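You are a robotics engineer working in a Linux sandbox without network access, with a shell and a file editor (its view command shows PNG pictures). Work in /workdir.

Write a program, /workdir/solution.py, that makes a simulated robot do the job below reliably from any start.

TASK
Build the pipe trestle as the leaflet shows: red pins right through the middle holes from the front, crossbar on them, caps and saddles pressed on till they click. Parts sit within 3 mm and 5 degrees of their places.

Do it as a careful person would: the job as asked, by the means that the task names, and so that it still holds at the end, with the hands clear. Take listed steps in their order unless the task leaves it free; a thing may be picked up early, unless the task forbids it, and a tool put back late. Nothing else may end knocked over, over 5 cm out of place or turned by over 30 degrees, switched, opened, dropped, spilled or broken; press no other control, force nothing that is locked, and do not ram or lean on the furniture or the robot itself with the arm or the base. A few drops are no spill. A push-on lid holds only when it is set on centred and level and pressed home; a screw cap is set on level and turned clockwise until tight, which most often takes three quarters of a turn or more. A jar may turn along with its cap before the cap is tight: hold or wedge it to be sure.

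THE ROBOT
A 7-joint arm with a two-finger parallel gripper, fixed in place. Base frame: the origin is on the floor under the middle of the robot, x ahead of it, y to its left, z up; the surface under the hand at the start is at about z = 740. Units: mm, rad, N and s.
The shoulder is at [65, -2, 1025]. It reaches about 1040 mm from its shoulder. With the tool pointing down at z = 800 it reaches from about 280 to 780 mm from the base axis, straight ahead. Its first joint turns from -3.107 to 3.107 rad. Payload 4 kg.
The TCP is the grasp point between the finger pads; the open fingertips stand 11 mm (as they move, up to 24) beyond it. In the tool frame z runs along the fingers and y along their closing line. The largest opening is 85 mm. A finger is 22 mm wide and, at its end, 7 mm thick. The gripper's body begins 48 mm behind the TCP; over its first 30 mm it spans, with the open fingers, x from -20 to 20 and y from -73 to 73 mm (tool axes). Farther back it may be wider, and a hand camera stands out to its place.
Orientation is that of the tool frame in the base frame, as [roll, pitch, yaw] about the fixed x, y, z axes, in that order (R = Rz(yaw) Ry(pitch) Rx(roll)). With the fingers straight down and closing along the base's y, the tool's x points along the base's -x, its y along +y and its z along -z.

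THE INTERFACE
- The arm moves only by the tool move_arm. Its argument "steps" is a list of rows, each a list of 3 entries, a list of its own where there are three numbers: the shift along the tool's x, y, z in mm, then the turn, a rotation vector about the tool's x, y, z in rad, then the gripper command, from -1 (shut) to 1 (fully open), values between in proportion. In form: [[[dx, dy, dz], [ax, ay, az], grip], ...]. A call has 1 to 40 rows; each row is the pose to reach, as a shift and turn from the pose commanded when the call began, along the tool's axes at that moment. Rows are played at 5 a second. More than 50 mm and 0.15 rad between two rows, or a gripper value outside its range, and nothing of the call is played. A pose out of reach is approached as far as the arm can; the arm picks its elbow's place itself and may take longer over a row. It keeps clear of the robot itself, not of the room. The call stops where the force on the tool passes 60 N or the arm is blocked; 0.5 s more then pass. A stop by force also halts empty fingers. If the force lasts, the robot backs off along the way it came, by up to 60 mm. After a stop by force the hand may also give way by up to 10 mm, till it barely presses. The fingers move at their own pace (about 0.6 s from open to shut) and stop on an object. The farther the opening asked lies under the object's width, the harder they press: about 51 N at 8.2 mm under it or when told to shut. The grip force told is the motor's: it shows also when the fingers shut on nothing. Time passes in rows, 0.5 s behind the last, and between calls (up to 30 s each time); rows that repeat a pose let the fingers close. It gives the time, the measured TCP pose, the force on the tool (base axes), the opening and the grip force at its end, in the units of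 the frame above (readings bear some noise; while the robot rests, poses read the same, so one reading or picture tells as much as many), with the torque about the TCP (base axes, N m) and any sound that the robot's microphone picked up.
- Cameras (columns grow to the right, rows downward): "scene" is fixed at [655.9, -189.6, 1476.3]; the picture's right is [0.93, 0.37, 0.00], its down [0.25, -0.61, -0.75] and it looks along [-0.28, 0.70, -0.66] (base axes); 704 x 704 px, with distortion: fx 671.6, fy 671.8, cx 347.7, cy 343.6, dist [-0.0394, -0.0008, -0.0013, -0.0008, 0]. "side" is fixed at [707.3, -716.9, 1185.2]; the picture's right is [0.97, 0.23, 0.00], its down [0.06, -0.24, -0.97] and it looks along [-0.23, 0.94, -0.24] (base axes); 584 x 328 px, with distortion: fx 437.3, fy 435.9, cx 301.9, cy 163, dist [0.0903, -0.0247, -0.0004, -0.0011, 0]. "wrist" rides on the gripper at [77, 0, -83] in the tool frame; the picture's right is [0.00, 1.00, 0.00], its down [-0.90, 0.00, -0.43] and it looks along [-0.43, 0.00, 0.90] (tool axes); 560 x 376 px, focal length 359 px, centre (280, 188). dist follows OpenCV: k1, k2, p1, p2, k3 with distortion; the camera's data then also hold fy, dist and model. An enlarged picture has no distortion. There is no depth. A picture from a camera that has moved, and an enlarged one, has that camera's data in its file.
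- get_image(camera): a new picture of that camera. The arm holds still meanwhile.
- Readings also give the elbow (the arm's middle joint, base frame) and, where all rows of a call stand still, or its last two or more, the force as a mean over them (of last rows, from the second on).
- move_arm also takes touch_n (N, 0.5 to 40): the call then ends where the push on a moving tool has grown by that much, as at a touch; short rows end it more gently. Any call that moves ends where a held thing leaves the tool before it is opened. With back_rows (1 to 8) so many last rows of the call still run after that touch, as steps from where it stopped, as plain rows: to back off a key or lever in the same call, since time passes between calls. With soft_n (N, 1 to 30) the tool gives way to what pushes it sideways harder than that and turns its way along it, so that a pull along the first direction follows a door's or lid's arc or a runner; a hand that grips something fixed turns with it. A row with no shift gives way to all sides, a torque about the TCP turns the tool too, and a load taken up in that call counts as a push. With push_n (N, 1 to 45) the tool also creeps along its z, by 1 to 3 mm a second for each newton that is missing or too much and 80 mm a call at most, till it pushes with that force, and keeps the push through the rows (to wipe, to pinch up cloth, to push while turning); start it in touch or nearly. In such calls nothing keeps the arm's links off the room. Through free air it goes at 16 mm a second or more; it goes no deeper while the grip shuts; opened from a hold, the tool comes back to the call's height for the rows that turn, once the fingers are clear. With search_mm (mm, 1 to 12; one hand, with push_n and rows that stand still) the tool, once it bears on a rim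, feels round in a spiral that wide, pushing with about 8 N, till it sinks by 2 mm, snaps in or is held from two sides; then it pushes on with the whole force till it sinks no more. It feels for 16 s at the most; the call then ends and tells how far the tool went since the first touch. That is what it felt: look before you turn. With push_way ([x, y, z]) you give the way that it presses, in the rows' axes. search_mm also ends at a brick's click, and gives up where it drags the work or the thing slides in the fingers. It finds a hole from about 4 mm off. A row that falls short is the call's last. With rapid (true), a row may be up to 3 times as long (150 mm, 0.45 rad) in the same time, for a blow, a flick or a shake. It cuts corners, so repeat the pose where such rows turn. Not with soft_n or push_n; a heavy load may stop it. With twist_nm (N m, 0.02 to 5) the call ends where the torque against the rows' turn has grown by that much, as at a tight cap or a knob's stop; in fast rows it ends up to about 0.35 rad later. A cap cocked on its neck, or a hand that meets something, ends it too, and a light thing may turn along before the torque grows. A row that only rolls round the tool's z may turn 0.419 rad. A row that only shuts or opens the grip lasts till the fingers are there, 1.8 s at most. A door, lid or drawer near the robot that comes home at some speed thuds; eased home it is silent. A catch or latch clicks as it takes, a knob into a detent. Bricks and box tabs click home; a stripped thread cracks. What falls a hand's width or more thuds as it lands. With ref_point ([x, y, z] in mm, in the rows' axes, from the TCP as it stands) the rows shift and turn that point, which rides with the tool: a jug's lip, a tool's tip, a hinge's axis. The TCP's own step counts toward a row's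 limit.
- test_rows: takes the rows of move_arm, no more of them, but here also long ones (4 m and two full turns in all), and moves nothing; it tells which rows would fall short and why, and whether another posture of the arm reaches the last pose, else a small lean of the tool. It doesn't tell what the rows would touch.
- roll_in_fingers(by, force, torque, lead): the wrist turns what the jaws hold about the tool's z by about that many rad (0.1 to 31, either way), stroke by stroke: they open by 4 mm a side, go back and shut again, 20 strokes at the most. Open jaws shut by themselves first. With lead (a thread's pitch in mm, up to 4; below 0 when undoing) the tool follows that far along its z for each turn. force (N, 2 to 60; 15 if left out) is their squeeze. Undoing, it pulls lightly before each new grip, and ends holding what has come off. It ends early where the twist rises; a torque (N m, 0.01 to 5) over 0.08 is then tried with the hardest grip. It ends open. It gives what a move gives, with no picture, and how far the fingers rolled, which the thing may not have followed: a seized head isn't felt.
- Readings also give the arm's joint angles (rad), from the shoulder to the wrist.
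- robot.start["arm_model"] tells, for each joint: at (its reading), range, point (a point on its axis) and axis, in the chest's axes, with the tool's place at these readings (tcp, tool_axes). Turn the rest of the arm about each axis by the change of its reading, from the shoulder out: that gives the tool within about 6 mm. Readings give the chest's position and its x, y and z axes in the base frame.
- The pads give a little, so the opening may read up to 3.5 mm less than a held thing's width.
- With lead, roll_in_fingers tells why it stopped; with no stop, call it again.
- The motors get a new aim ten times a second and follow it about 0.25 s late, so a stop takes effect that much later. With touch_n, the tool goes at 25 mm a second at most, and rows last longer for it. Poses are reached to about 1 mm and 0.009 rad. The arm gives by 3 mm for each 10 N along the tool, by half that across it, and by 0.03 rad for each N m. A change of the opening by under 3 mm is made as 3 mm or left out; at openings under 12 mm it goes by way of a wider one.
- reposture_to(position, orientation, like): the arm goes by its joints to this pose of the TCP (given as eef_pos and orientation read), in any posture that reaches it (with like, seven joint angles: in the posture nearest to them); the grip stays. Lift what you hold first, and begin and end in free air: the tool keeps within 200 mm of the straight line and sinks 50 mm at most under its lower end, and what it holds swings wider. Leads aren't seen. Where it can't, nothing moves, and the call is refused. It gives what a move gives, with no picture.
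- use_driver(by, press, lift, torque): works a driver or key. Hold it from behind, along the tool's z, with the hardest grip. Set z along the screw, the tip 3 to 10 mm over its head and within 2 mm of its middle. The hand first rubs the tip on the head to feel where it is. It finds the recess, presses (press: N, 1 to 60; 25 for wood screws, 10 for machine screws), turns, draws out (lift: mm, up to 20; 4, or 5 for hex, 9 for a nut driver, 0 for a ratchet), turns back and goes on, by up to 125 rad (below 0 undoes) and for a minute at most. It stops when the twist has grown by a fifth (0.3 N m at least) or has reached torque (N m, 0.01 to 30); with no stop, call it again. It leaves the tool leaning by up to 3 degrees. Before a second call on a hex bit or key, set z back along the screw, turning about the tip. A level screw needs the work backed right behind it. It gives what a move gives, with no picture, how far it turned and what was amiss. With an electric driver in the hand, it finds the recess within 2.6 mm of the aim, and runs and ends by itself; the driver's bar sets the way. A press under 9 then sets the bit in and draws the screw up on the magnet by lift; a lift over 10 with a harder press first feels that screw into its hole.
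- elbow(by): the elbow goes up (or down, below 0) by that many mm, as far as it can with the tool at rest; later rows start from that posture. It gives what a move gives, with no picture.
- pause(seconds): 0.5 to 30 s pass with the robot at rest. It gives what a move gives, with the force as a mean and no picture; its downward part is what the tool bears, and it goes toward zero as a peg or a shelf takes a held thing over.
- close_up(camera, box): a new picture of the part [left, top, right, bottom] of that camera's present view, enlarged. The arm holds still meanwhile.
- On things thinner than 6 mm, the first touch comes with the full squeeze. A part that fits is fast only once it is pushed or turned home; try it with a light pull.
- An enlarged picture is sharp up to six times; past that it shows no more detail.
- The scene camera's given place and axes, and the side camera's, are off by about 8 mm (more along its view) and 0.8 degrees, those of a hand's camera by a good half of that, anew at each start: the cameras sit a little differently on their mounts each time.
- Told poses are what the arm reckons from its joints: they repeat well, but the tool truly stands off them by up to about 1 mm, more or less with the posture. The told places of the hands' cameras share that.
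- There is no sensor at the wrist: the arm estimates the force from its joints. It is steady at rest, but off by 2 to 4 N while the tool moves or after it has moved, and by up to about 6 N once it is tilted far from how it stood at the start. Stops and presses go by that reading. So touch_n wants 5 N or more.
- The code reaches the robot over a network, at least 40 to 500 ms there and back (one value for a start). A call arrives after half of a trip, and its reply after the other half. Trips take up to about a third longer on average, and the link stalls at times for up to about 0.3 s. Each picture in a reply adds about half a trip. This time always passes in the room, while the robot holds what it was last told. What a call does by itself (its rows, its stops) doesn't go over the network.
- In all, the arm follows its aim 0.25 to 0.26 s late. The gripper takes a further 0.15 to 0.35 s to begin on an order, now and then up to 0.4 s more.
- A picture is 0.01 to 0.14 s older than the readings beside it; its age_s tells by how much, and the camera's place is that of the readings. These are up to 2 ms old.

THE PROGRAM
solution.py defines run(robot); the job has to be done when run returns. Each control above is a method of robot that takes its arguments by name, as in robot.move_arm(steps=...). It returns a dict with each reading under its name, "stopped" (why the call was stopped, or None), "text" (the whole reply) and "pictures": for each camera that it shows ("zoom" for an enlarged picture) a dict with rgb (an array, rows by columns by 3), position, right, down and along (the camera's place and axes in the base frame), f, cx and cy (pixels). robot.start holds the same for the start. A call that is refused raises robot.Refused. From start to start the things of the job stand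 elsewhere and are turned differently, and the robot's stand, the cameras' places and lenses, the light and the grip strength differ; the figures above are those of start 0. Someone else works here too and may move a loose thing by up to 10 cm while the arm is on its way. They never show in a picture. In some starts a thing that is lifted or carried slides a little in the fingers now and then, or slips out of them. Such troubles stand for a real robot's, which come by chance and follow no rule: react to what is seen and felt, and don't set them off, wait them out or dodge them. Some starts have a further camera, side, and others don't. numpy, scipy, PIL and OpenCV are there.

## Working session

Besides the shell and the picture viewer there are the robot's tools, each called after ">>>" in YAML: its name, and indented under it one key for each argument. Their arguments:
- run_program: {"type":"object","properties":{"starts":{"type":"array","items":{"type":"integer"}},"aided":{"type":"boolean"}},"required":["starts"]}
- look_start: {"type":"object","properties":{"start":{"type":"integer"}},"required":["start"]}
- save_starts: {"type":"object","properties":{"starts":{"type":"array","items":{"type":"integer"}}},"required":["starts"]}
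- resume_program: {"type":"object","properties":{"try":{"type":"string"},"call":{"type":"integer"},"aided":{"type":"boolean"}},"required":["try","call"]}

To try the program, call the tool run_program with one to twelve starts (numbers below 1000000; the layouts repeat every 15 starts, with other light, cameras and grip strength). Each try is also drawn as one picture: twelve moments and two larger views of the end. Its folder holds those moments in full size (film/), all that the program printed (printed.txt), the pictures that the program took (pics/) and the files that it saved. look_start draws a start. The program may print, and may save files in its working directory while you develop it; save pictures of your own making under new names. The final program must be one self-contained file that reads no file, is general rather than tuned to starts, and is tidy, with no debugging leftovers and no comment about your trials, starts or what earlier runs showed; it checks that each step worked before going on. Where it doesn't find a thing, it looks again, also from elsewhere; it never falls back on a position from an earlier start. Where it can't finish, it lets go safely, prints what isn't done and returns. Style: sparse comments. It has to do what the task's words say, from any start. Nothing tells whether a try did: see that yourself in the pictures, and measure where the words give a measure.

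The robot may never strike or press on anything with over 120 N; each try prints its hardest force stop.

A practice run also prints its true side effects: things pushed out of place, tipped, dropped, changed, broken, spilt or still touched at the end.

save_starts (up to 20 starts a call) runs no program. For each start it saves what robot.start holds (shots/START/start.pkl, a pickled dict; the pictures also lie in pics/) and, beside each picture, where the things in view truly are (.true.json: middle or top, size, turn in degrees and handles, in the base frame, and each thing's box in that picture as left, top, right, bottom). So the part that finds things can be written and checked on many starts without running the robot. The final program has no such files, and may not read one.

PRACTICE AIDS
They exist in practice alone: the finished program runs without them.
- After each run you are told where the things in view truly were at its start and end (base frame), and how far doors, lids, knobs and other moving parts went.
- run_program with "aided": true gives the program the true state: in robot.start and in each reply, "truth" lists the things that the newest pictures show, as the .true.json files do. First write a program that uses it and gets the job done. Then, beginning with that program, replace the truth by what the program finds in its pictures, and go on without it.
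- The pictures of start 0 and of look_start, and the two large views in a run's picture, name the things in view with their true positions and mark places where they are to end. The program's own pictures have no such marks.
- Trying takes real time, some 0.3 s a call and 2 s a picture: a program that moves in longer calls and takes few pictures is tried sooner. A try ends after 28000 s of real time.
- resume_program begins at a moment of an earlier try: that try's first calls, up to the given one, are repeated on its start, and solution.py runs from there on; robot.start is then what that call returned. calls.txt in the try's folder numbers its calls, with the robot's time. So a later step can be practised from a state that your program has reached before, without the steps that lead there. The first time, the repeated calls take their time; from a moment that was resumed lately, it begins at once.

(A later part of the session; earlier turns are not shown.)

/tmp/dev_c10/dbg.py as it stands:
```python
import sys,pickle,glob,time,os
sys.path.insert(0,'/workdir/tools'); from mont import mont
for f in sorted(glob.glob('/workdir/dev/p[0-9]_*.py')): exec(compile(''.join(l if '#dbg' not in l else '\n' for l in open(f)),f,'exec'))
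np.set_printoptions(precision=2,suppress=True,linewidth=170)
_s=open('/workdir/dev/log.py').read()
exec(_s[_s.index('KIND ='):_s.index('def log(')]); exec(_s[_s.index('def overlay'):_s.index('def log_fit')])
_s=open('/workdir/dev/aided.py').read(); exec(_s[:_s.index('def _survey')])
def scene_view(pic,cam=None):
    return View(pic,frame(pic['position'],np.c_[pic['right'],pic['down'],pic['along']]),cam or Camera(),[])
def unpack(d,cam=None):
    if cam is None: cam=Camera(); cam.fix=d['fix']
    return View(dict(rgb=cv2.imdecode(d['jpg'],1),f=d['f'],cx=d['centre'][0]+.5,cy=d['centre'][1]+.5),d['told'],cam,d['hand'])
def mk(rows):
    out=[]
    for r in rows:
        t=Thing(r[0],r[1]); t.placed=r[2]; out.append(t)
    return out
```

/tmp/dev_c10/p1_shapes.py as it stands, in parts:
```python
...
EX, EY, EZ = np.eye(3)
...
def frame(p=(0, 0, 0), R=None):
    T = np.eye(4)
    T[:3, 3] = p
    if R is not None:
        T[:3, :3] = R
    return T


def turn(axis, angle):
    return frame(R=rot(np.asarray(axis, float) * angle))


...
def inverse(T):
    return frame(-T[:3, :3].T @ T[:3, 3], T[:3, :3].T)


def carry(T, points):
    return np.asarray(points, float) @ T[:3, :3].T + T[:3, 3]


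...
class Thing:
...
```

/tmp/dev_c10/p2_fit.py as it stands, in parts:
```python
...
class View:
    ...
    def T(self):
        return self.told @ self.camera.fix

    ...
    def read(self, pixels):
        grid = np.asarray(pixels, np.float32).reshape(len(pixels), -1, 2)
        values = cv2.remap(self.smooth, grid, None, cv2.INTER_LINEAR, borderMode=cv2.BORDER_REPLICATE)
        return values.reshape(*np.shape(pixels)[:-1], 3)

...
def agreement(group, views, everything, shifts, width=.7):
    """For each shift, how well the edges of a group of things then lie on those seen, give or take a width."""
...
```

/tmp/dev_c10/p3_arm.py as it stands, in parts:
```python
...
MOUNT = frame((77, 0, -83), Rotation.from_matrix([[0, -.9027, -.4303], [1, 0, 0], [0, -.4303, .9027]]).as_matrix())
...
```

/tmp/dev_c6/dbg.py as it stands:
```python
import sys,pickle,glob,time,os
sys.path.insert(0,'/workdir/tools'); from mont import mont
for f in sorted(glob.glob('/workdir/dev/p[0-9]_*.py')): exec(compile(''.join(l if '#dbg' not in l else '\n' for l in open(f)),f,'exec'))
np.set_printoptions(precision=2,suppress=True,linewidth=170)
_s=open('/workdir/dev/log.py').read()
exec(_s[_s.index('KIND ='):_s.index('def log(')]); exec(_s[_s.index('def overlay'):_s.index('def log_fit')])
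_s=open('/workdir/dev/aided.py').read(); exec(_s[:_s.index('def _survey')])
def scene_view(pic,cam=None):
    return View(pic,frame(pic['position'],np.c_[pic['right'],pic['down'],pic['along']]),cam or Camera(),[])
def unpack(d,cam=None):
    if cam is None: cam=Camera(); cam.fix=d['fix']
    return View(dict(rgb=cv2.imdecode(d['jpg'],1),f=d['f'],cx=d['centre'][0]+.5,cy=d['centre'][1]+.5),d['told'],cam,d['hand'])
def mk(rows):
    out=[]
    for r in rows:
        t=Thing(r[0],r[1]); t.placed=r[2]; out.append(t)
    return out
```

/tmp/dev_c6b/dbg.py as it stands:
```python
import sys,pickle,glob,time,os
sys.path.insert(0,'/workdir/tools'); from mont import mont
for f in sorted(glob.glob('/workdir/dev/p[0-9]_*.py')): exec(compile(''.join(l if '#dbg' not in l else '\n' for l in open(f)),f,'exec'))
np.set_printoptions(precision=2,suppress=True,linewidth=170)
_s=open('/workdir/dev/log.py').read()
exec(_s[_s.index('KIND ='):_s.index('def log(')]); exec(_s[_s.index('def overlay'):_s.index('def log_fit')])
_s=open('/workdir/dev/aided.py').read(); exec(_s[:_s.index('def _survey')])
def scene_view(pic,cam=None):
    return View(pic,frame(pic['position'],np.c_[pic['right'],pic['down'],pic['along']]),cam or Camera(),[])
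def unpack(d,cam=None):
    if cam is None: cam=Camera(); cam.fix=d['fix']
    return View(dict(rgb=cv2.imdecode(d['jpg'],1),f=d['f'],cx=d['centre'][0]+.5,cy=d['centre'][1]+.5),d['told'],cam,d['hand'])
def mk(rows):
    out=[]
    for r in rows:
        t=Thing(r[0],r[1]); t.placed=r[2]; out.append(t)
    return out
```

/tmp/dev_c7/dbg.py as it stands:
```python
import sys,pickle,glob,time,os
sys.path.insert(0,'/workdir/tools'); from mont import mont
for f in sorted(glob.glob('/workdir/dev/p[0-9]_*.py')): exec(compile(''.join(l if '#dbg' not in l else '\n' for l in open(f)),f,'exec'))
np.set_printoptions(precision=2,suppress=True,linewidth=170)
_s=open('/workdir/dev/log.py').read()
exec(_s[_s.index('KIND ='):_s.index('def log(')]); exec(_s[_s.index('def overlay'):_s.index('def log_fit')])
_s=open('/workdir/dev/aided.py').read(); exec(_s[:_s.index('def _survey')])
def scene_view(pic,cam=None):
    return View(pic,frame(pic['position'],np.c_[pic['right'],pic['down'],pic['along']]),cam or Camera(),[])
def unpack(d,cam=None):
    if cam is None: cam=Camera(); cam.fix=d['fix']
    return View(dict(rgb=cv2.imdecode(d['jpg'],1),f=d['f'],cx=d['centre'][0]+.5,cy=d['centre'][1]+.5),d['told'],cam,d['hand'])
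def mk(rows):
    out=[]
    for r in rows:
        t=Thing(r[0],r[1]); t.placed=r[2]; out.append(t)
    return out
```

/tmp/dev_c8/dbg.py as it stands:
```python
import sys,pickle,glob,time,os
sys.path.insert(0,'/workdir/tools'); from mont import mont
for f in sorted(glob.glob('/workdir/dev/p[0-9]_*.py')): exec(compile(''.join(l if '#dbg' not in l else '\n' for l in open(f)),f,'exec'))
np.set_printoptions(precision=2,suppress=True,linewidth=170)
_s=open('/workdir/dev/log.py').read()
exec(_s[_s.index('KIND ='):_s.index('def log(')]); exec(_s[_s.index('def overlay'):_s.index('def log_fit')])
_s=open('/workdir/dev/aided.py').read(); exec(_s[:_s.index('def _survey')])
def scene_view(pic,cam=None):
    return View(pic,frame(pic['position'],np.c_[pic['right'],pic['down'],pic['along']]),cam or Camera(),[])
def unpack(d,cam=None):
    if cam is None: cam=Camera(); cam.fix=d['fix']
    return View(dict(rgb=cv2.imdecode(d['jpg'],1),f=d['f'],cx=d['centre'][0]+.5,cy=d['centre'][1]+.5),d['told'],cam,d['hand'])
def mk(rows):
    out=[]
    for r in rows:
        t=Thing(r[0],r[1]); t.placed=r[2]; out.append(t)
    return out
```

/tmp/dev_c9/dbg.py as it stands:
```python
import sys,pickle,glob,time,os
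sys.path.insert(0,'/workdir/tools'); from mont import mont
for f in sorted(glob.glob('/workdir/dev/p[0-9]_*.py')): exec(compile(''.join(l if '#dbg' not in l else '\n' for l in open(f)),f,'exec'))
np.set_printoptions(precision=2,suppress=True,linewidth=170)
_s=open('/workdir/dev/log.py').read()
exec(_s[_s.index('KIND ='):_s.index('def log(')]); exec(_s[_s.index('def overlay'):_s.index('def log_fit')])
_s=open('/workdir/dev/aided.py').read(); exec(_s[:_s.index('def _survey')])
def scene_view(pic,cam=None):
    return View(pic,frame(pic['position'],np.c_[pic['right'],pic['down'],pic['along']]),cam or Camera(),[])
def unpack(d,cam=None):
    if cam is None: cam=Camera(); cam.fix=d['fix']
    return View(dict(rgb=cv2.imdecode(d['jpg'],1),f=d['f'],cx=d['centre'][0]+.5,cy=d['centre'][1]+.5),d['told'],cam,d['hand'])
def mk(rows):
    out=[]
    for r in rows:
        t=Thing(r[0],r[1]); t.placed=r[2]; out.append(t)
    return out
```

View /workdir/runs/032_start163/film.png

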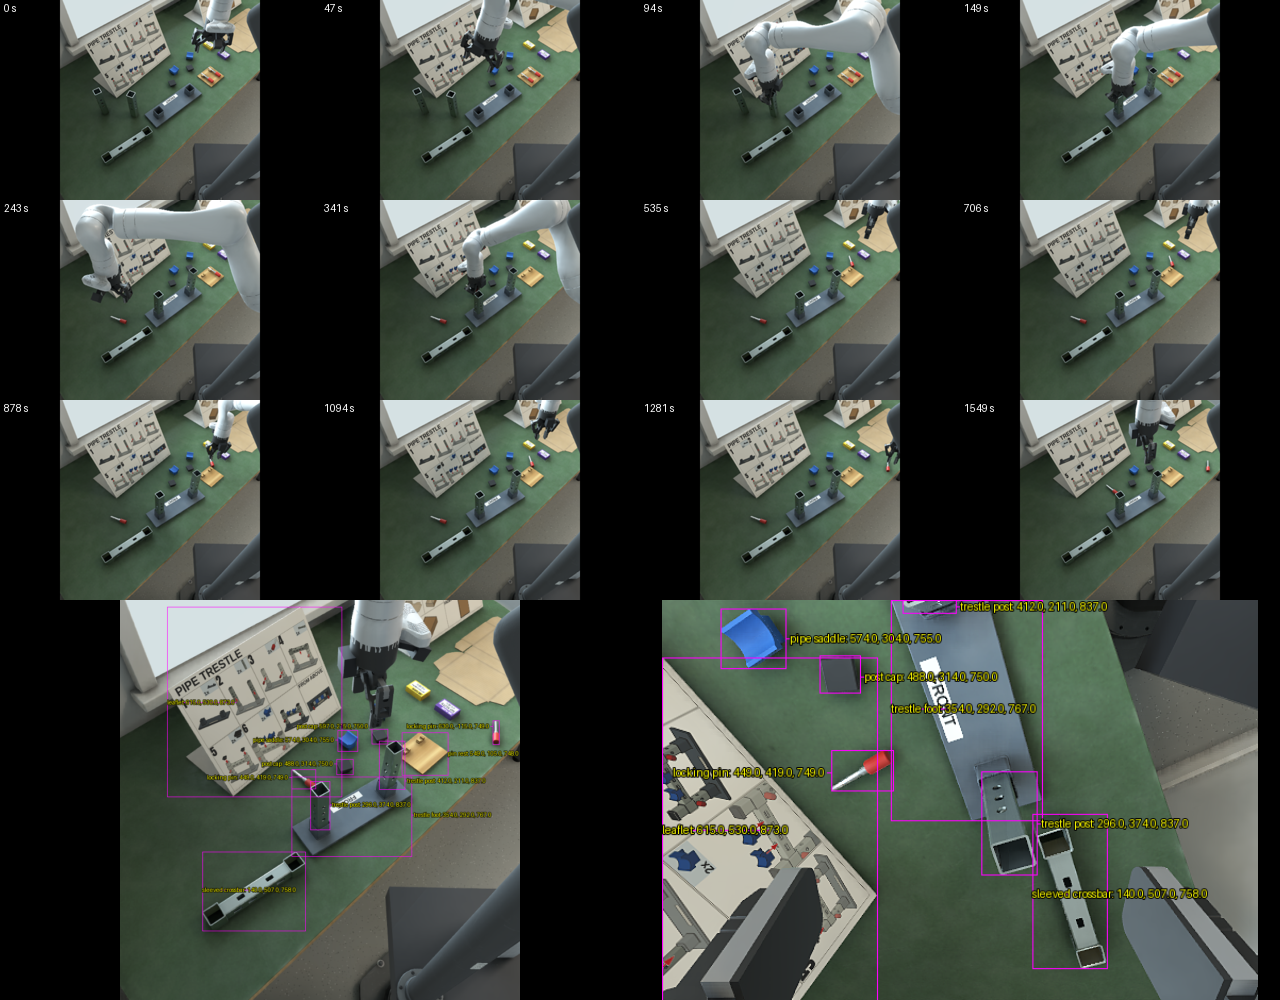

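```bash
cd /workdir && grep -v "  mv \|hold swung post" runs/032_start163/log.txt | awk -F'[][]' '$2>=79 && $2<=260' | cut -c1-200 | head -150
```

```text
[82] fit#15 post (298.2 379.8 836.8) yaw 131.2 tilt 0.0 sc 0.99 ev 81 
[82] !! misfit right post short -0.19 aside 0.94 askew 0.08 score 0.99 clicked False
[82] plan left pin cost 77.16 rests 0 direct True w 18 [ 0. -4.  0.] lean 0.00 side 1.00
[85] fit#16 pin (533.0 128.0 755.0) yaw -45.9 tilt 0.0 sc 0.89 ev 43 
[85] fit#17 pin (533.0 128.0 755.0) yaw -45.9 tilt 0.0 sc 0.89 ev 43 
[90] fit#18 pin (533.4 128.2 755.0) yaw -45.9 tilt 0.0 sc 0.87 ev 39 
[90] fit#19 pin (533.4 128.2 755.0) yaw -45.9 tilt 0.0 sc 0.87 ev 39 
[96] fit#20 post (431.1 230.6 837.0) yaw 131.7 tilt 0.0 sc 0.73 ev 33 
[99] fit#21 pin (483.1 276.6 846.4) yaw 131.4 tilt 11.4 sc 0.86 ev 21 
[99] hold sunk pin shift [0.01 0.11 0.5 ] turn [0. 0. 0.] sc 0.86 ev 21
[99] hold swung pin shift [0.25 0.08 0.16] turn [0. 0. 0.] sc 0.88 ev 22
[99] hold swung pin shift [-0.07  0.11  0.8 ] turn [ 0.   -0.69 -0.  ] sc 0.88 ev 21
[99] hold swung pin shift [-0.33  0.12  1.29] turn [ 0.   -1.03  0.  ] sc 0.86 ev 21
[99] hold swung pin shift [-0.6   0.14  1.78] turn [ 0.   -1.39 -0.  ] sc 0.86 ev 21
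[99] hold swung pin shift [-1.59  0.19  3.55] turn [ 0.   -2.81  0.  ] sc 0.86 ev 19
[99] hold swung pin shift [-3.04  0.27 11.22] turn [ -0.   -14.95   0.  ] sc 0.60 ev 7
[99] hold swung pin shift [-4.74  0.67 16.08] turn [  0.   -29.63   0.  ] sc 0.60 ev 4
[99] hold chosen pin shift [0.01 0.11 0.5 ] turn [0. 0. 0.] sc 0.60 ev 4
[103] stage 10 1
[103] stage picture 22
[105] stage 24 3
[105] stage picture 23
[108] fit#24 post (430.9 230.4 837.0) yaw 131.5 tilt 0.0 sc 0.74 ev 33 
[110] fit#25 pin (482.8 276.1 847.7) yaw 131.0 tilt 11.5 sc 0.88 ev 22 
[110] hold sunk pin shift [-0.01  0.1   0.54] turn [0. 0. 0.] sc 0.88 ev 22
[110] hold swung pin shift [0.25 0.09 0.18] turn [0. 0. 0.] sc 0.88 ev 22
[110] hold swung pin shift [-0.1   0.1   0.86] turn [ 0.   -0.68  0.  ] sc 0.88 ev 21
[110] hold swung pin shift [-0.35  0.12  1.32] turn [-0.   -1.02  0.  ] sc 0.88 ev 21
[110] hold swung pin shift [-0.6   0.14  1.78] turn [-0.   -1.36 -0.  ] sc 0.88 ev 21
[110] hold swung pin shift [-1.01  0.18  2.53] turn [-0.   -1.92  0.  ] sc 0.87 ev 21
[110] hold swung pin shift [-3.37  0.52 12.  ] turn [ -0.   -16.13   0.  ] sc 0.59 ev 6
[110] hold swung pin shift [-4.29  0.65 15.03] turn [ -0.   -25.26   0.  ] sc 0.58 ev 4
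[110] hold chosen pin shift [-0.01  0.1   0.54] turn [0. 0. 0.] sc 0.58 ev 4
[117] stage 10 1
[117] stage picture 26
[119] stage 24 5
[119] stage picture 27
[120] !! trouble left pin the pin does not go in
[124] fit#28 pin (270.0 569.3 793.9) yaw -20.3 tilt 0.1 sc 0.90 ev 23 
[124] hold sunk pin shift [-0.01  0.18  0.72] turn [0. 0. 0.] sc 0.90 ev 23
[124] hold swung pin shift [-0.08  0.18  0.8 ] turn [0. 0. 0.] sc 0.88 ev 22
[124] hold swung pin shift [-0.16  0.2   0.99] turn [-0.   -0.16 -0.  ] sc 0.89 ev 22
[124] hold swung pin shift [-0.4   0.2   1.41] turn [-0.   -0.46  0.  ] sc 0.87 ev 21
[124] hold swung pin shift [-0.67  0.23  1.93] turn [-0.   -0.88  0.  ] sc 0.88 ev 21
[124] hold swung pin shift [-1.45  0.26  3.32] turn [ 0.  -1.9  0. ] sc 0.85 ev 19
[124] hold swung pin shift [-2.5  -0.06 10.64] turn [ -0.   -16.42   0.  ] sc 0.61 ev 8
[124] hold swung pin shift [-4.71  0.1  15.53] turn [ -0.   -30.47   0.  ] sc 0.65 ev 6
[124] hold chosen pin shift [-0.01  0.18  0.72] turn [0. 0. 0.] sc 0.65 ev 6
[138] views 3
[138] study#1 pin [261. 545. 749.] -> pin (269.2 569.5 749.9) yaw -20.0 tilt 1.0 sc 0.78 ev 58 
[138] plan left pin cost 77.37 rests 0 direct True w 18 [ 0. -4.  0.] lean 0.00 side 1.00
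[142] fit#29 pin (574.4 84.6 755.0) yaw -45.9 tilt 0.0 sc 0.86 ev 39 
[142] fit#30 pin (574.4 84.6 755.0) yaw -45.9 tilt 0.0 sc 0.86 ev 39 
[147] fit#31 pin (574.8 84.7 755.0) yaw -45.8 tilt 0.0 sc 0.88 ev 40 
[147] fit#32 pin (574.9 84.7 755.0) yaw -45.9 tilt 0.0 sc 0.86 ev 39 
[153] fit#33 post (431.4 230.3 837.0) yaw 131.7 tilt 0.0 sc 0.73 ev 31 
[156] fit#34 pin (482.6 276.4 846.4) yaw 131.4 tilt 11.5 sc 0.86 ev 21 
[156] hold sunk pin shift [0.01 0.11 0.76] turn [0. 0. 0.] sc 0.86 ev 20
[156] hold swung pin shift [0.45 0.08 0.06] turn [0. 0. 0.] sc 0.89 ev 22
[156] hold swung pin shift [0.08 0.09 0.79] turn [ 0.   -0.85  0.  ] sc 0.89 ev 22
[156] hold swung pin shift [-0.15  0.11  1.24] turn [-0.   -1.13  0.  ] sc 0.88 ev 22
[156] hold swung pin shift [-0.49  0.12  1.86] turn [-0.  -1.6 -0. ] sc 0.89 ev 22
[156] hold swung pin shift [-0.79  0.14  2.4 ] turn [ 0. -2. -0.] sc 0.89 ev 21
[156] hold swung pin shift [-2.9   0.4  11.63] turn [  0.   -15.71  -0.  ] sc 0.55 ev 4
[156] hold swung pin shift [-4.42  0.75 15.82] turn [  0.   -29.31  -0.  ] sc 0.66 ev 6
[156] hold chosen pin shift [0.01 0.11 0.76] turn [0. 0. 0.] sc 0.66 ev 6
[161] stage 10 2
[161] stage picture 35
[163] stage 24 4
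[163] stage picture 36
[166] fit#37 post (431.2 230.4 837.0) yaw 131.6 tilt 0.0 sc 0.68 ev 27 
[168] fit#38 pin (483.4 276.2 848.2) yaw 131.1 tilt 11.6 sc 0.89 ev 23 
[168] hold sunk pin shift [-0.01  0.12  0.75] turn [0. 0. 0.] sc 0.89 ev 22
[168] hold swung pin shift [0.41 0.1  0.11] turn [0. 0. 0.] sc 0.89 ev 22
[168] hold swung pin shift [0.08 0.11 0.81] turn [ 0.   -0.79  0.  ] sc 0.88 ev 21
[168] hold swung pin shift [-0.13  0.12  1.21] turn [-0.   -1.09 -0.  ] sc 0.89 ev 22
[168] hold swung pin shift [-0.39  0.14  1.67] turn [-0.   -1.41 -0.  ] sc 0.88 ev 22
[168] hold swung pin shift [-0.62  0.15  2.12] turn [-0.   -1.76  0.  ] sc 0.88 ev 21
[168] hold swung pin shift [-3.36  0.48 12.39] turn [  0.   -16.76   0.  ] sc 0.77 ev 9
[168] hold swung pin shift [-4.16  0.6  15.07] turn [  0.   -25.26  -0.  ] sc 0.66 ev 6
[168] hold chosen pin shift [-0.01  0.12  0.75] turn [0. 0. 0.] sc 0.66 ev 6
[172] stage 10 0
[172] stage picture 39
[174] stage 24 5
[174] stage picture 40
[175] !! trouble left pin the pin does not go in
[178] fit#41 pin (449.5 419.4 794.1) yaw -42.6 tilt 0.1 sc 0.89 ev 23 
[178] hold sunk pin shift [0.02 0.19 0.85] turn [0. 0. 0.] sc 0.89 ev 22
[178] hold swung pin shift [0.17 0.18 0.64] turn [0. 0. 0.] sc 0.91 ev 23
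[178] hold swung pin shift [-0.01  0.19  1.  ] turn [-0.   -0.32  0.  ] sc 0.90 ev 23
[178] hold swung pin shift [-0.21  0.19  1.38] turn [-0.   -0.61  0.  ] sc 0.89 ev 22
[178] hold swung pin shift [-0.55  0.2   2.03] turn [-0.   -1.13  0.  ] sc 0.88 ev 21
[178] hold swung pin shift [-1.89  0.27  4.4 ] turn [-0.   -2.86  0.  ] sc 0.86 ev 19
[178] hold swung pin shift [-2.51  0.05 12.02] turn [ -0.   -20.86   0.  ] sc 0.70 ev 7
[178] hold swung pin shift [-4.45  0.15 15.35] turn [  0.   -30.45   0.  ] sc 0.74 ev 9
[178] hold chosen pin shift [0.02 0.19 0.85] turn [0. 0. 0.] sc 0.74 ev 9
[191] views 3
[191] study#2 pin [432. 400. 749.] -> pin (449.7 421.0 750.0) yaw -42.3 tilt 1.9 sc 0.77 ev 56 
[191] plan left pin cost 78.65 rests 0 direct True w 18 [ 0. -4.  0.] lean 1.90 side 1.00
[195] fit#42 pin (449.8 421.1 750.0) yaw -41.8 tilt 1.9 sc 0.69 ev 23 
[195] fit#43 pin (449.8 421.1 750.0) yaw -41.8 tilt 1.9 sc 0.69 ev 23 
[199] fit#44 pin (450.6 421.4 750.0) yaw -41.7 tilt 1.9 sc 0.69 ev 22 
[199] fit#45 pin (450.7 421.6 750.0) yaw -41.7 tilt 1.9 sc 0.69 ev 22 
[205] fit#46 post (430.8 230.4 837.0) yaw 131.5 tilt 0.0 sc 0.69 ev 28 
[208] fit#47 pin (482.0 276.5 844.7) yaw 131.2 tilt 11.4 sc 0.89 ev 23 
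[208] hold sunk pin shift [-0.02  0.12  2.01] turn [0. 0. 0.] sc 0.89 ev 22
[208] hold swung pin shift [-0.25  0.13  2.4 ] turn [0. 0. 0.] sc 0.90 ev 22
[208] hold swung pin shift [-0.05  0.1   1.76] turn [0.   1.12 0.  ] sc 0.87 ev 21
[208] hold swung pin shift [-0.4   0.14  2.43] turn [-0.    0.65  0.  ] sc 0.88 ev 21
[208] hold swung pin shift [-1.05  0.15  3.6 ] turn [ 0.   -0.12 -0.  ] sc 0.88 ev 21
[208] hold swung pin shift [-3.13  0.34  7.27] turn [ 0.   -2.87 -0.  ] sc 0.79 ev 16
[208] hold swung pin shift [-3.42  0.64 13.81] turn [ -0.   -15.58   0.  ] sc 0.54 ev 4
[208] hold swung pin shift [-4.8  -0.04 17.83] turn [  0.   -26.41  -0.  ] sc 0.54 ev 2
[208] hold chosen pin shift [-0.02  0.12  2.01] turn [0. 0. 0.] sc 0.54 ev 2
[213] stage 10 1
[213] stage picture 48
[215] stage 24 5
[215] stage picture 49
[218] fit#50 post (431.6 230.9 837.0) yaw 131.5 tilt 0.0 sc 0.63 ev 21 
[221] fit#51 pin (483.6 276.8 847.8) yaw 131.2 tilt 11.6 sc 0.89 ev 22 
[221] hold sunk pin shift [-0.09  0.11  2.28] turn [0. 0. 0.] sc 0.89 ev 22
[221] hold swung pin shift [-0.29  0.12  2.52] turn [0. 0. 0.] sc 0.89 ev 22
[221] hold swung pin shift [-0.09  0.09  1.88] turn [-0.    0.97 -0.  ] sc 0.87 ev 21
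[221] hold swung pin shift [-0.54  0.12  2.72] turn [0.   0.43 0.  ] sc 0.88 ev 21
[221] hold swung pin shift [-0.57  0.13  2.8 ] turn [-0.    0.32 -0.  ] sc 0.89 ev 21
[221] hold swung pin shift [-3.13  0.32  7.32] turn [ 0.   -2.95 -0.  ] sc 0.85 ev 19
[221] hold swung pin shift [-3.22  0.62 13.15] turn [  0.   -14.21   0.  ] sc 0.58 ev 6
[221] hold swung pin shift [-4.72  0.65 17.37] turn [  0.  -25.3   0. ] sc 0.55 ev 3
[221] hold chosen pin shift [-0.09  0.11  2.28] turn [0. 0. 0.] sc 0.55 ev 3
[228] stage 10 2
[228] stage picture 52
[230] stage 24 19
[230] stage picture 53
[231] !! trouble left pin the pin does not go in
[235] fit#54 pin (658.5 88.5 793.5) yaw -81.9 tilt 0.5 sc 0.83 ev 19 
[235] hold sunk pin shift [0.01 0.2  2.89] turn [0. 0. 0.] sc 0.83 ev 19
[235] hold swung pin shift [-0.39  0.2   3.28] turn [0. 0. 0.] sc 0.91 ev 22
[235] hold swung pin shift [-0.23  0.17  2.18] turn [0.   1.61 0.  ] sc 0.89 ev 22
[235] hold swung pin shift [-0.79  0.19  3.22] turn [-0.    0.87 -0.  ] sc 0.89 ev 21
[235] hold swung pin shift [-0.69  0.19  3.06] turn [ 0.    0.97 -0.  ] sc 0.89 ev 21
[235] hold swung pin shift [-2.23  0.02 10.61] turn [ -0.   -10.99  -0.  ] sc 0.66 ev 10
[235] hold swung pin shift [-2.86  0.   12.01] turn [  0.   -13.14   0.  ] sc 0.66 ev 10
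[235] hold swung pin shift [-5.03 -0.07 18.21] turn [ -0.   -29.47  -0.  ] sc 0.62 ev 5
[235] hold chosen pin shift [0.01 0.2  2.89] turn [0. 0. 0.] sc 0.62 ev 5
[248] views 3
[248] study#3 pin [633.  86. 749.] -> pin (660.0 90.6 750.1) yaw -80.5 tilt 0.8 sc 0.78 ev 60 
[248] plan left pin cost inf rests 12 direct True w 18 [ 0. -4.  0.] lean 179.21 side -1.00
[248] awkward pin [ 0. -4.  0.] cost 47.70 askew 0.00
[252] fit#55 pin (660.9 90.2 750.1) yaw -80.9 tilt 0.8 sc 0.80 ev 34 
[252] fit#56 pin (660.9 90.2 750.1) yaw -80.9 tilt 0.8 sc 0.80 ev 34 
```

```bash
cd /workdir && awk -F'[][]' '$2>=93 && $2<=120' runs/032_start163/log.txt | grep "  mv " | cut -c1-200; cat tools/mont.py; python3 - <<'E'
import cv2,numpy as np
ims=[cv2.resize(cv2.imread(f'/workdir/runs/032_start163/fit{n:03d}.jpg'),(560,376)) for n in (8,20,21,22,23,27)]
cv2.imwrite('/workdir/tmp/m.png',np.vstack([np.hstack(ims[:3]),np.hstack(ims[3:])]))
E
```

```text
[93]   mv t=176 19 [488.5 171.9 821.4] err [-0.6 -0.5  0.2] [-0.  2.  3.] F [ 1. -1.  1.] w 17.50 j3,7 0.57 -0.60   
[94]   mv t=181 22 [ 461.3  227.8 1000.4] err [-0.4  0.1 -0.5] [ 2. -2.  0.] F [ 1. -0.  0.] w 17.50 j3,7 0.98 -2.11   
[95]   mv t=183 7 [455.5 237.5 975.3] err [-0.3 -0.2 -0.6] [-1. -1.  1.] F [ 1. -0.  1.] w 17.50 j3,7 1.03 -2.32   
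[98]   mv t=189 12 [509.1 294.6 863.9] err [-0.4 -0.4 -0.2] [-2.  1.  1.] F [0. 1. 1.] w 17.50 j3,7 0.22 -2.66   
[100]   mv t=190 4 [502.3 288.4 864.7] err [-0.6 -0.5  0.2] [-2.  1.  1.] F [ 1.  2. -1.] w 17.50 j3,7 0.22 -2.65   
[102]   mv t=192 6 [490.8 278.7 864.1] err [-0.8 -0.3 -0.4] [-2.  1.  1.] F [2. 1. 1.] w 17.50 j3,7 0.22 -2.63 {'touch_n': 9}  
[104]   mv t=194 6 [480.6 269.4 864.3] err [-0.5 -0.3 -0.2] [-2.  1.  1.] F [0. 2. 0.] w 17.50 j3,7 0.22 -2.62 {'touch_n': 9}  
[106]   mv t=197 8 [508.8 294.5 864.6] err [-0.8 -0.3  0.1] [-2.  1.  1.] F [-1. -1.  1.] w 17.50 j3,7 0.22 -2.65   
[107]   mv t=200 12 [456.  238.5 975.5] err [-1.1 -0.4 -0.4] [-2.  1.  1.] F [0. 1. 1.] w 17.50 j3,7 0.27 -2.65   
[109]   mv t=203 12 [509.1 294.4 864.4] err [-0.7 -0.5  0. ] [ 0. -2. -0.] F [0. 0. 1.] w 17.50 j3,7 0.22 -2.68   
[111]   mv t=205 4 [502.1 288.5 864.1] err [-0.9 -0.4 -0.3] [ 0. -2. -0.] F [ 2.  1. -0.] w 17.50 j3,7 0.22 -2.67   
[112]   mv t=206 4 [503.1 288.4 865.2] err [-0.9 -0.9  0.3] [ 0. -2. -0.] F [ 0. -0. -1.] w 17.50 j3,7 0.22 -2.67   
[113]   mv t=208 4 [503.2 289.5 864.2] err [0.2 0.1 0.4] [ 0. -2. -0.] F [ 0.  0. -0.] w 17.50 j3,7 0.22 -2.67   
[114]   mv t=209 4 [503.2 289.5 864.1] err [ 0.3  1.2 -0.7] [ 0. -2. -0.] F [ 0.  0. -0.] w 17.50 j3,7 0.22 -2.67   
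[116]   mv t=211 6 [491.8 279.2 863.8] err [ 0.   0.2 -0.6] [ 3. -5. -0.] F [-0.  0. -2.] w 17.50 j3,7 0.22 -2.65 {'touch_n': 9}  
[118]   mv t=213 6 [481.5 269.5 864.1] err [ 0.2 -0.3 -0.3] [ 4. -6. -0.] F [ 1.  2. -2.] w 17.50 j3,7 0.22 -2.63 {'touch_n': 9}  
[120]   mv t=215 8 [509.5 294.7 864.3] err [-0.3 -0.2 -0.1] [-1. -1. -0.] F [-1.  0.  0.] w 17.50 j3,7 0.23 -2.67   
import sys, cv2, numpy as np
def mont(files,out,cols=2,w=None):
    ims=[cv2.imread(f) if isinstance(f,str) else f for f in files]
    if w: ims=[cv2.resize(i,(w,int(i.shape[0]*w/i.shape[1])),interpolation=cv2.INTER_AREA if w<i.shape[1] else cv2.INTER_CUBIC) for i in ims]
    H=max(i.shape[0] for i in ims); W=max(i.shape[1] for i in ims)
    rows=(len(ims)+cols-1)//cols
    M=np.zeros((rows*H,cols*W,3),np.uint8)
    for k,i in enumerate(ims):
        r,c=divmod(k,cols); M[r*H:r*H+i.shape[0],c*W:c*W+i.shape[1]]=i
    cv2.imwrite(out,M)
if __name__=='__main__':
    mont(sys.argv[4:],sys.argv[1],int(sys.argv[2]),int(sys.argv[3]) or None)
```

View /workdir/tmp/m.png

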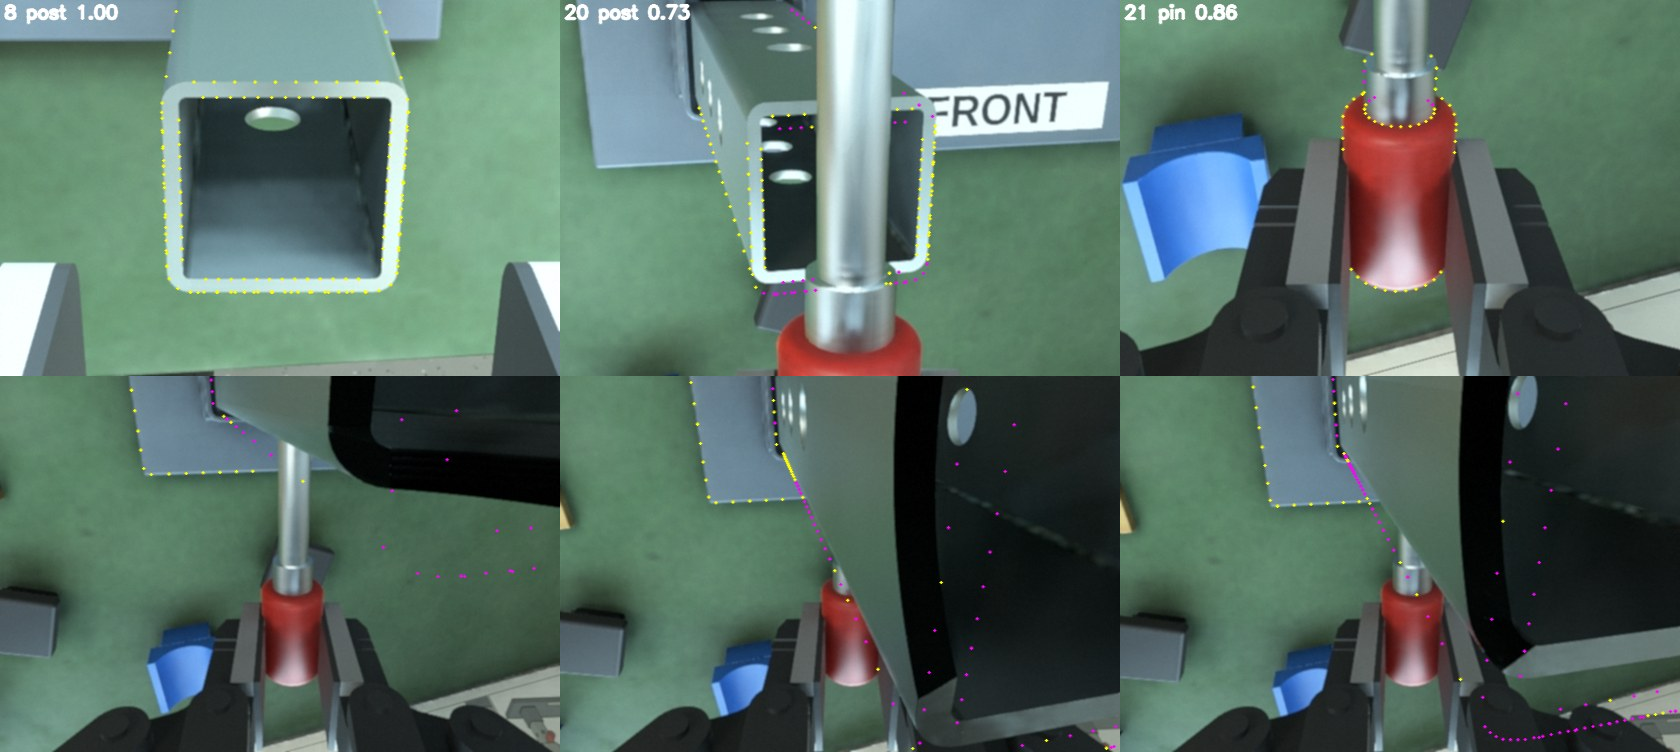

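```bash
cd /workdir && cat > tmp/c10e.py <<'E'
exec(open('/workdir/dev/dbg.py').read())
import re
def merits(group,held,foot,x,view,way,near=0):
    pivot=foot.T@frame((-1.5*x,0,0)); pushes=np.arange(-3,20); out=[]
    for push in pushes:
        moved=[Thing(t.kind,pivot@turn(EZ,push/(2.5*x))@inverse(pivot)@t.T) for t in group]
        sel=moved[:1] if near<0 else moved
        out.append(agreement(sel,[view],[*moved,held],np.outer((-.25,.25),way)).max())
    out=np.array(out)
    return pushes[np.argmax(out-.1*np.tanh(np.abs(pushes)/6))],out.max()
rows=[]
part=int(sys.argv[1])
runs=[r for r in sorted(glob.glob('/workdir/runs/0[23]*_start*')) if int(r.split('/')[3][:3])>=22]
for r in runs[part::2]:
    for f in sorted(glob.glob(r+'/al*.pkl')):
        d=pickle.load(open(f,'rb'))
        if np.ndim(d['shifts'])!=1: continue
        view=unpack(d['view'])
        things=mk(d['things']); group=[t for t,row in zip(things,d['things']) if row[3]]
        group.sort(key=lambda t:t.kind!='foot'); foot=group[0]
        tcp=(view.told@inverse(MOUNT))[:3,3]
        held=min((t for t in things if t.kind=='pin' and not t.placed),key=lambda t:np.linalg.norm(t.body-tcp))
        loc=carry(inverse(foot.T),held.body); x=np.sign(loc[0])*100
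        way=foot.T[:3,1]
        rows.append((r.split('/')[3],f[-7:-4],round(loc[1]+38+45),view.camera.fix[2,3],*merits(group,held,foot,x,view,way),*merits(group,held,foot,x,view,way,-1)))
pickle.dump(rows,open(f'/workdir/tmp/gw{part}.pkl','wb'))
E
(OMP_NUM_THREADS=1 python3 tmp/c10e.py 0 & OMP_NUM_THREADS=1 python3 tmp/c10e.py 1; wait) 2>&1 | tail; python3 - <<'E'
import pickle,numpy as np
rows=sorted(pickle.load(open('/workdir/tmp/gw0.pkl','rb'))+pickle.load(open('/workdir/tmp/gw1.pkl','rb')))
print(len(rows))
a=np.array([r[4] for r in rows]); b=np.array([r[6] for r in rows])
print('all ',dict(zip(*np.unique(a,return_counts=True)))); print('foot',dict(zip(*np.unique(b,return_counts=True))))
print('min merit',np.percentile([r[5] for r in rows],[0,1,5,50]),np.percentile([r[7] for r in rows],[0,1,5,50]))
for r in rows:
    if abs(r[4])>1 or abs(r[6])>1 or r[7]<.35: print(r[0],r[1],'depth',r[2],'fz %.0f'%r[3],'all',r[4],'%.2f'%r[5],'foot',r[6],'%.2f'%r[7])
E
```

```text
336
all  {np.int64(-1): np.int64(12), np.int64(0): np.int64(286), np.int64(1): np.int64(19), np.int64(2): np.int64(8), np.int64(3): np.int64(4), np.int64(4): np.int64(1), np.int64(5): np.int64(5), np.int64(19): np.int64(1)}
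foot {np.int64(-3): np.int64(1), np.int64(-2): np.int64(4), np.int64(-1): np.int64(15), np.int64(0): np.int64(285), np.int64(1): np.int64(16), np.int64(2): np.int64(4), np.int64(3): np.int64(1), np.int64(4): np.int64(3), np.int64(5): np.int64(1), np.int64(9): np.int64(1), np.int64(15): np.int64(1), np.int64(17): np.int64(2), np.int64(18): np.int64(1), np.int64(19): np.int64(1)}
min merit [0.33320414 0.4217402  0.53884001 0.76830035] [0.         0.         0.22100107 0.86986365]
024_start127 028 depth 10 fz -4 all 3 0.67 foot 0 0.87
024_start133 032 depth 9 fz -1 all 0 0.73 foot -2 0.89
024_start134 032 depth 9 fz -3 all 0 0.86 foot 2 0.49
024_start135 034 depth 13 fz -7 all 0 0.76 foot 2 0.83
024_start135 035 depth 26 fz -7 all 2 0.81 foot 2 0.90
024_start135 036 depth 40 fz -7 all 0 0.42 foot 3 0.87
024_start136 062 depth 0 fz -2 all 0 0.82 foot 17 0.14
024_start136 063 depth 14 fz -2 all 0 0.80 foot -2 0.80
024_start138 022 depth 10 fz 9 all 2 0.55 foot 0 0.08
024_start138 023 depth 24 fz 9 all 2 0.75 foot 0 0.00
024_start138 032 depth 10 fz 9 all 0 0.85 foot 0 0.14
024_start138 033 depth 24 fz 9 all 2 0.65 foot -3 0.32
028_start309 022 depth 9 fz 4 all 0 0.57 foot 0 0.30
028_start314 041 depth 10 fz 5 all 0 0.58 foot 9 0.12
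028_start314 042 depth 24 fz 5 all 0 0.87 foot 0 0.00
030_start142 022 depth 9 fz 2 all 2 0.71 foot 0 0.36
030_start144 032 depth 10 fz -2 all 0 0.78 foot 17 0.15
030_start145 022 depth 10 fz 9 all 0 0.82 foot 0 0.09
030_start145 023 depth 24 fz 9 all 0 0.73 foot 0 0.00
030_start145 032 depth 11 fz 9 all 1 0.45 foot 0 0.08
030_start145 033 depth 25 fz 9 all 0 0.68 foot 0 0.00
030_start147 032 depth 9 fz 6 all 0 0.57 foot 0 0.13
030_start147 033 depth 23 fz 6 all 0 0.58 foot -2 0.52
030_start151 032 depth 1 fz 7 all 0 0.33 foot 19 0.15
030_start151 033 depth 14 fz 7 all 1 0.40 foot 0 0.00
031_start143 032 depth 10 fz 5 all 0 0.76 foot 5 0.23
032_start157 028 depth 11 fz 13 all 0 0.34 foot 0 0.20
032_start157 029 depth 24 fz 13 all 0 0.69 foot -2 0.13
032_start157 039 depth 25 fz 13 all 0 0.87 foot 15 0.13
032_start157 040 depth 38 fz 13 all 0 0.77 foot 0 0.30
032_start163 023 depth 22 fz 13 all 3 0.56 foot -1 0.77
032_start163 027 depth 22 fz 13 all 5 0.55 foot 0 0.76
032_start163 036 depth 22 fz 13 all 3 0.61 foot -1 0.77
032_start163 040 depth 22 fz 13 all 5 0.54 foot 0 0.76
032_start163 049 depth 22 fz 13 all 5 0.54 foot -1 0.77
032_start163 052 depth 5 fz 13 all 2 0.77 foot 2 0.88
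032_start163 053 depth 24 fz 13 all 19 0.61 foot 18 0.67
032_start163 141 depth 7 fz 13 all 2 0.48 foot 0 0.55
032_start163 142 depth 21 fz 13 all 5 0.59 foot 0 0.70
032_start163 145 depth 6 fz 13 all 3 0.79 foot 4 0.88
032_start163 153 depth 8 fz 13 all 5 0.85 foot 4 0.88
032_start163 156 depth 9 fz 13 all 4 0.81 foot 4 0.89
032_start164 023 depth 23 fz -1 all 2 0.75 foot 1 0.74
```

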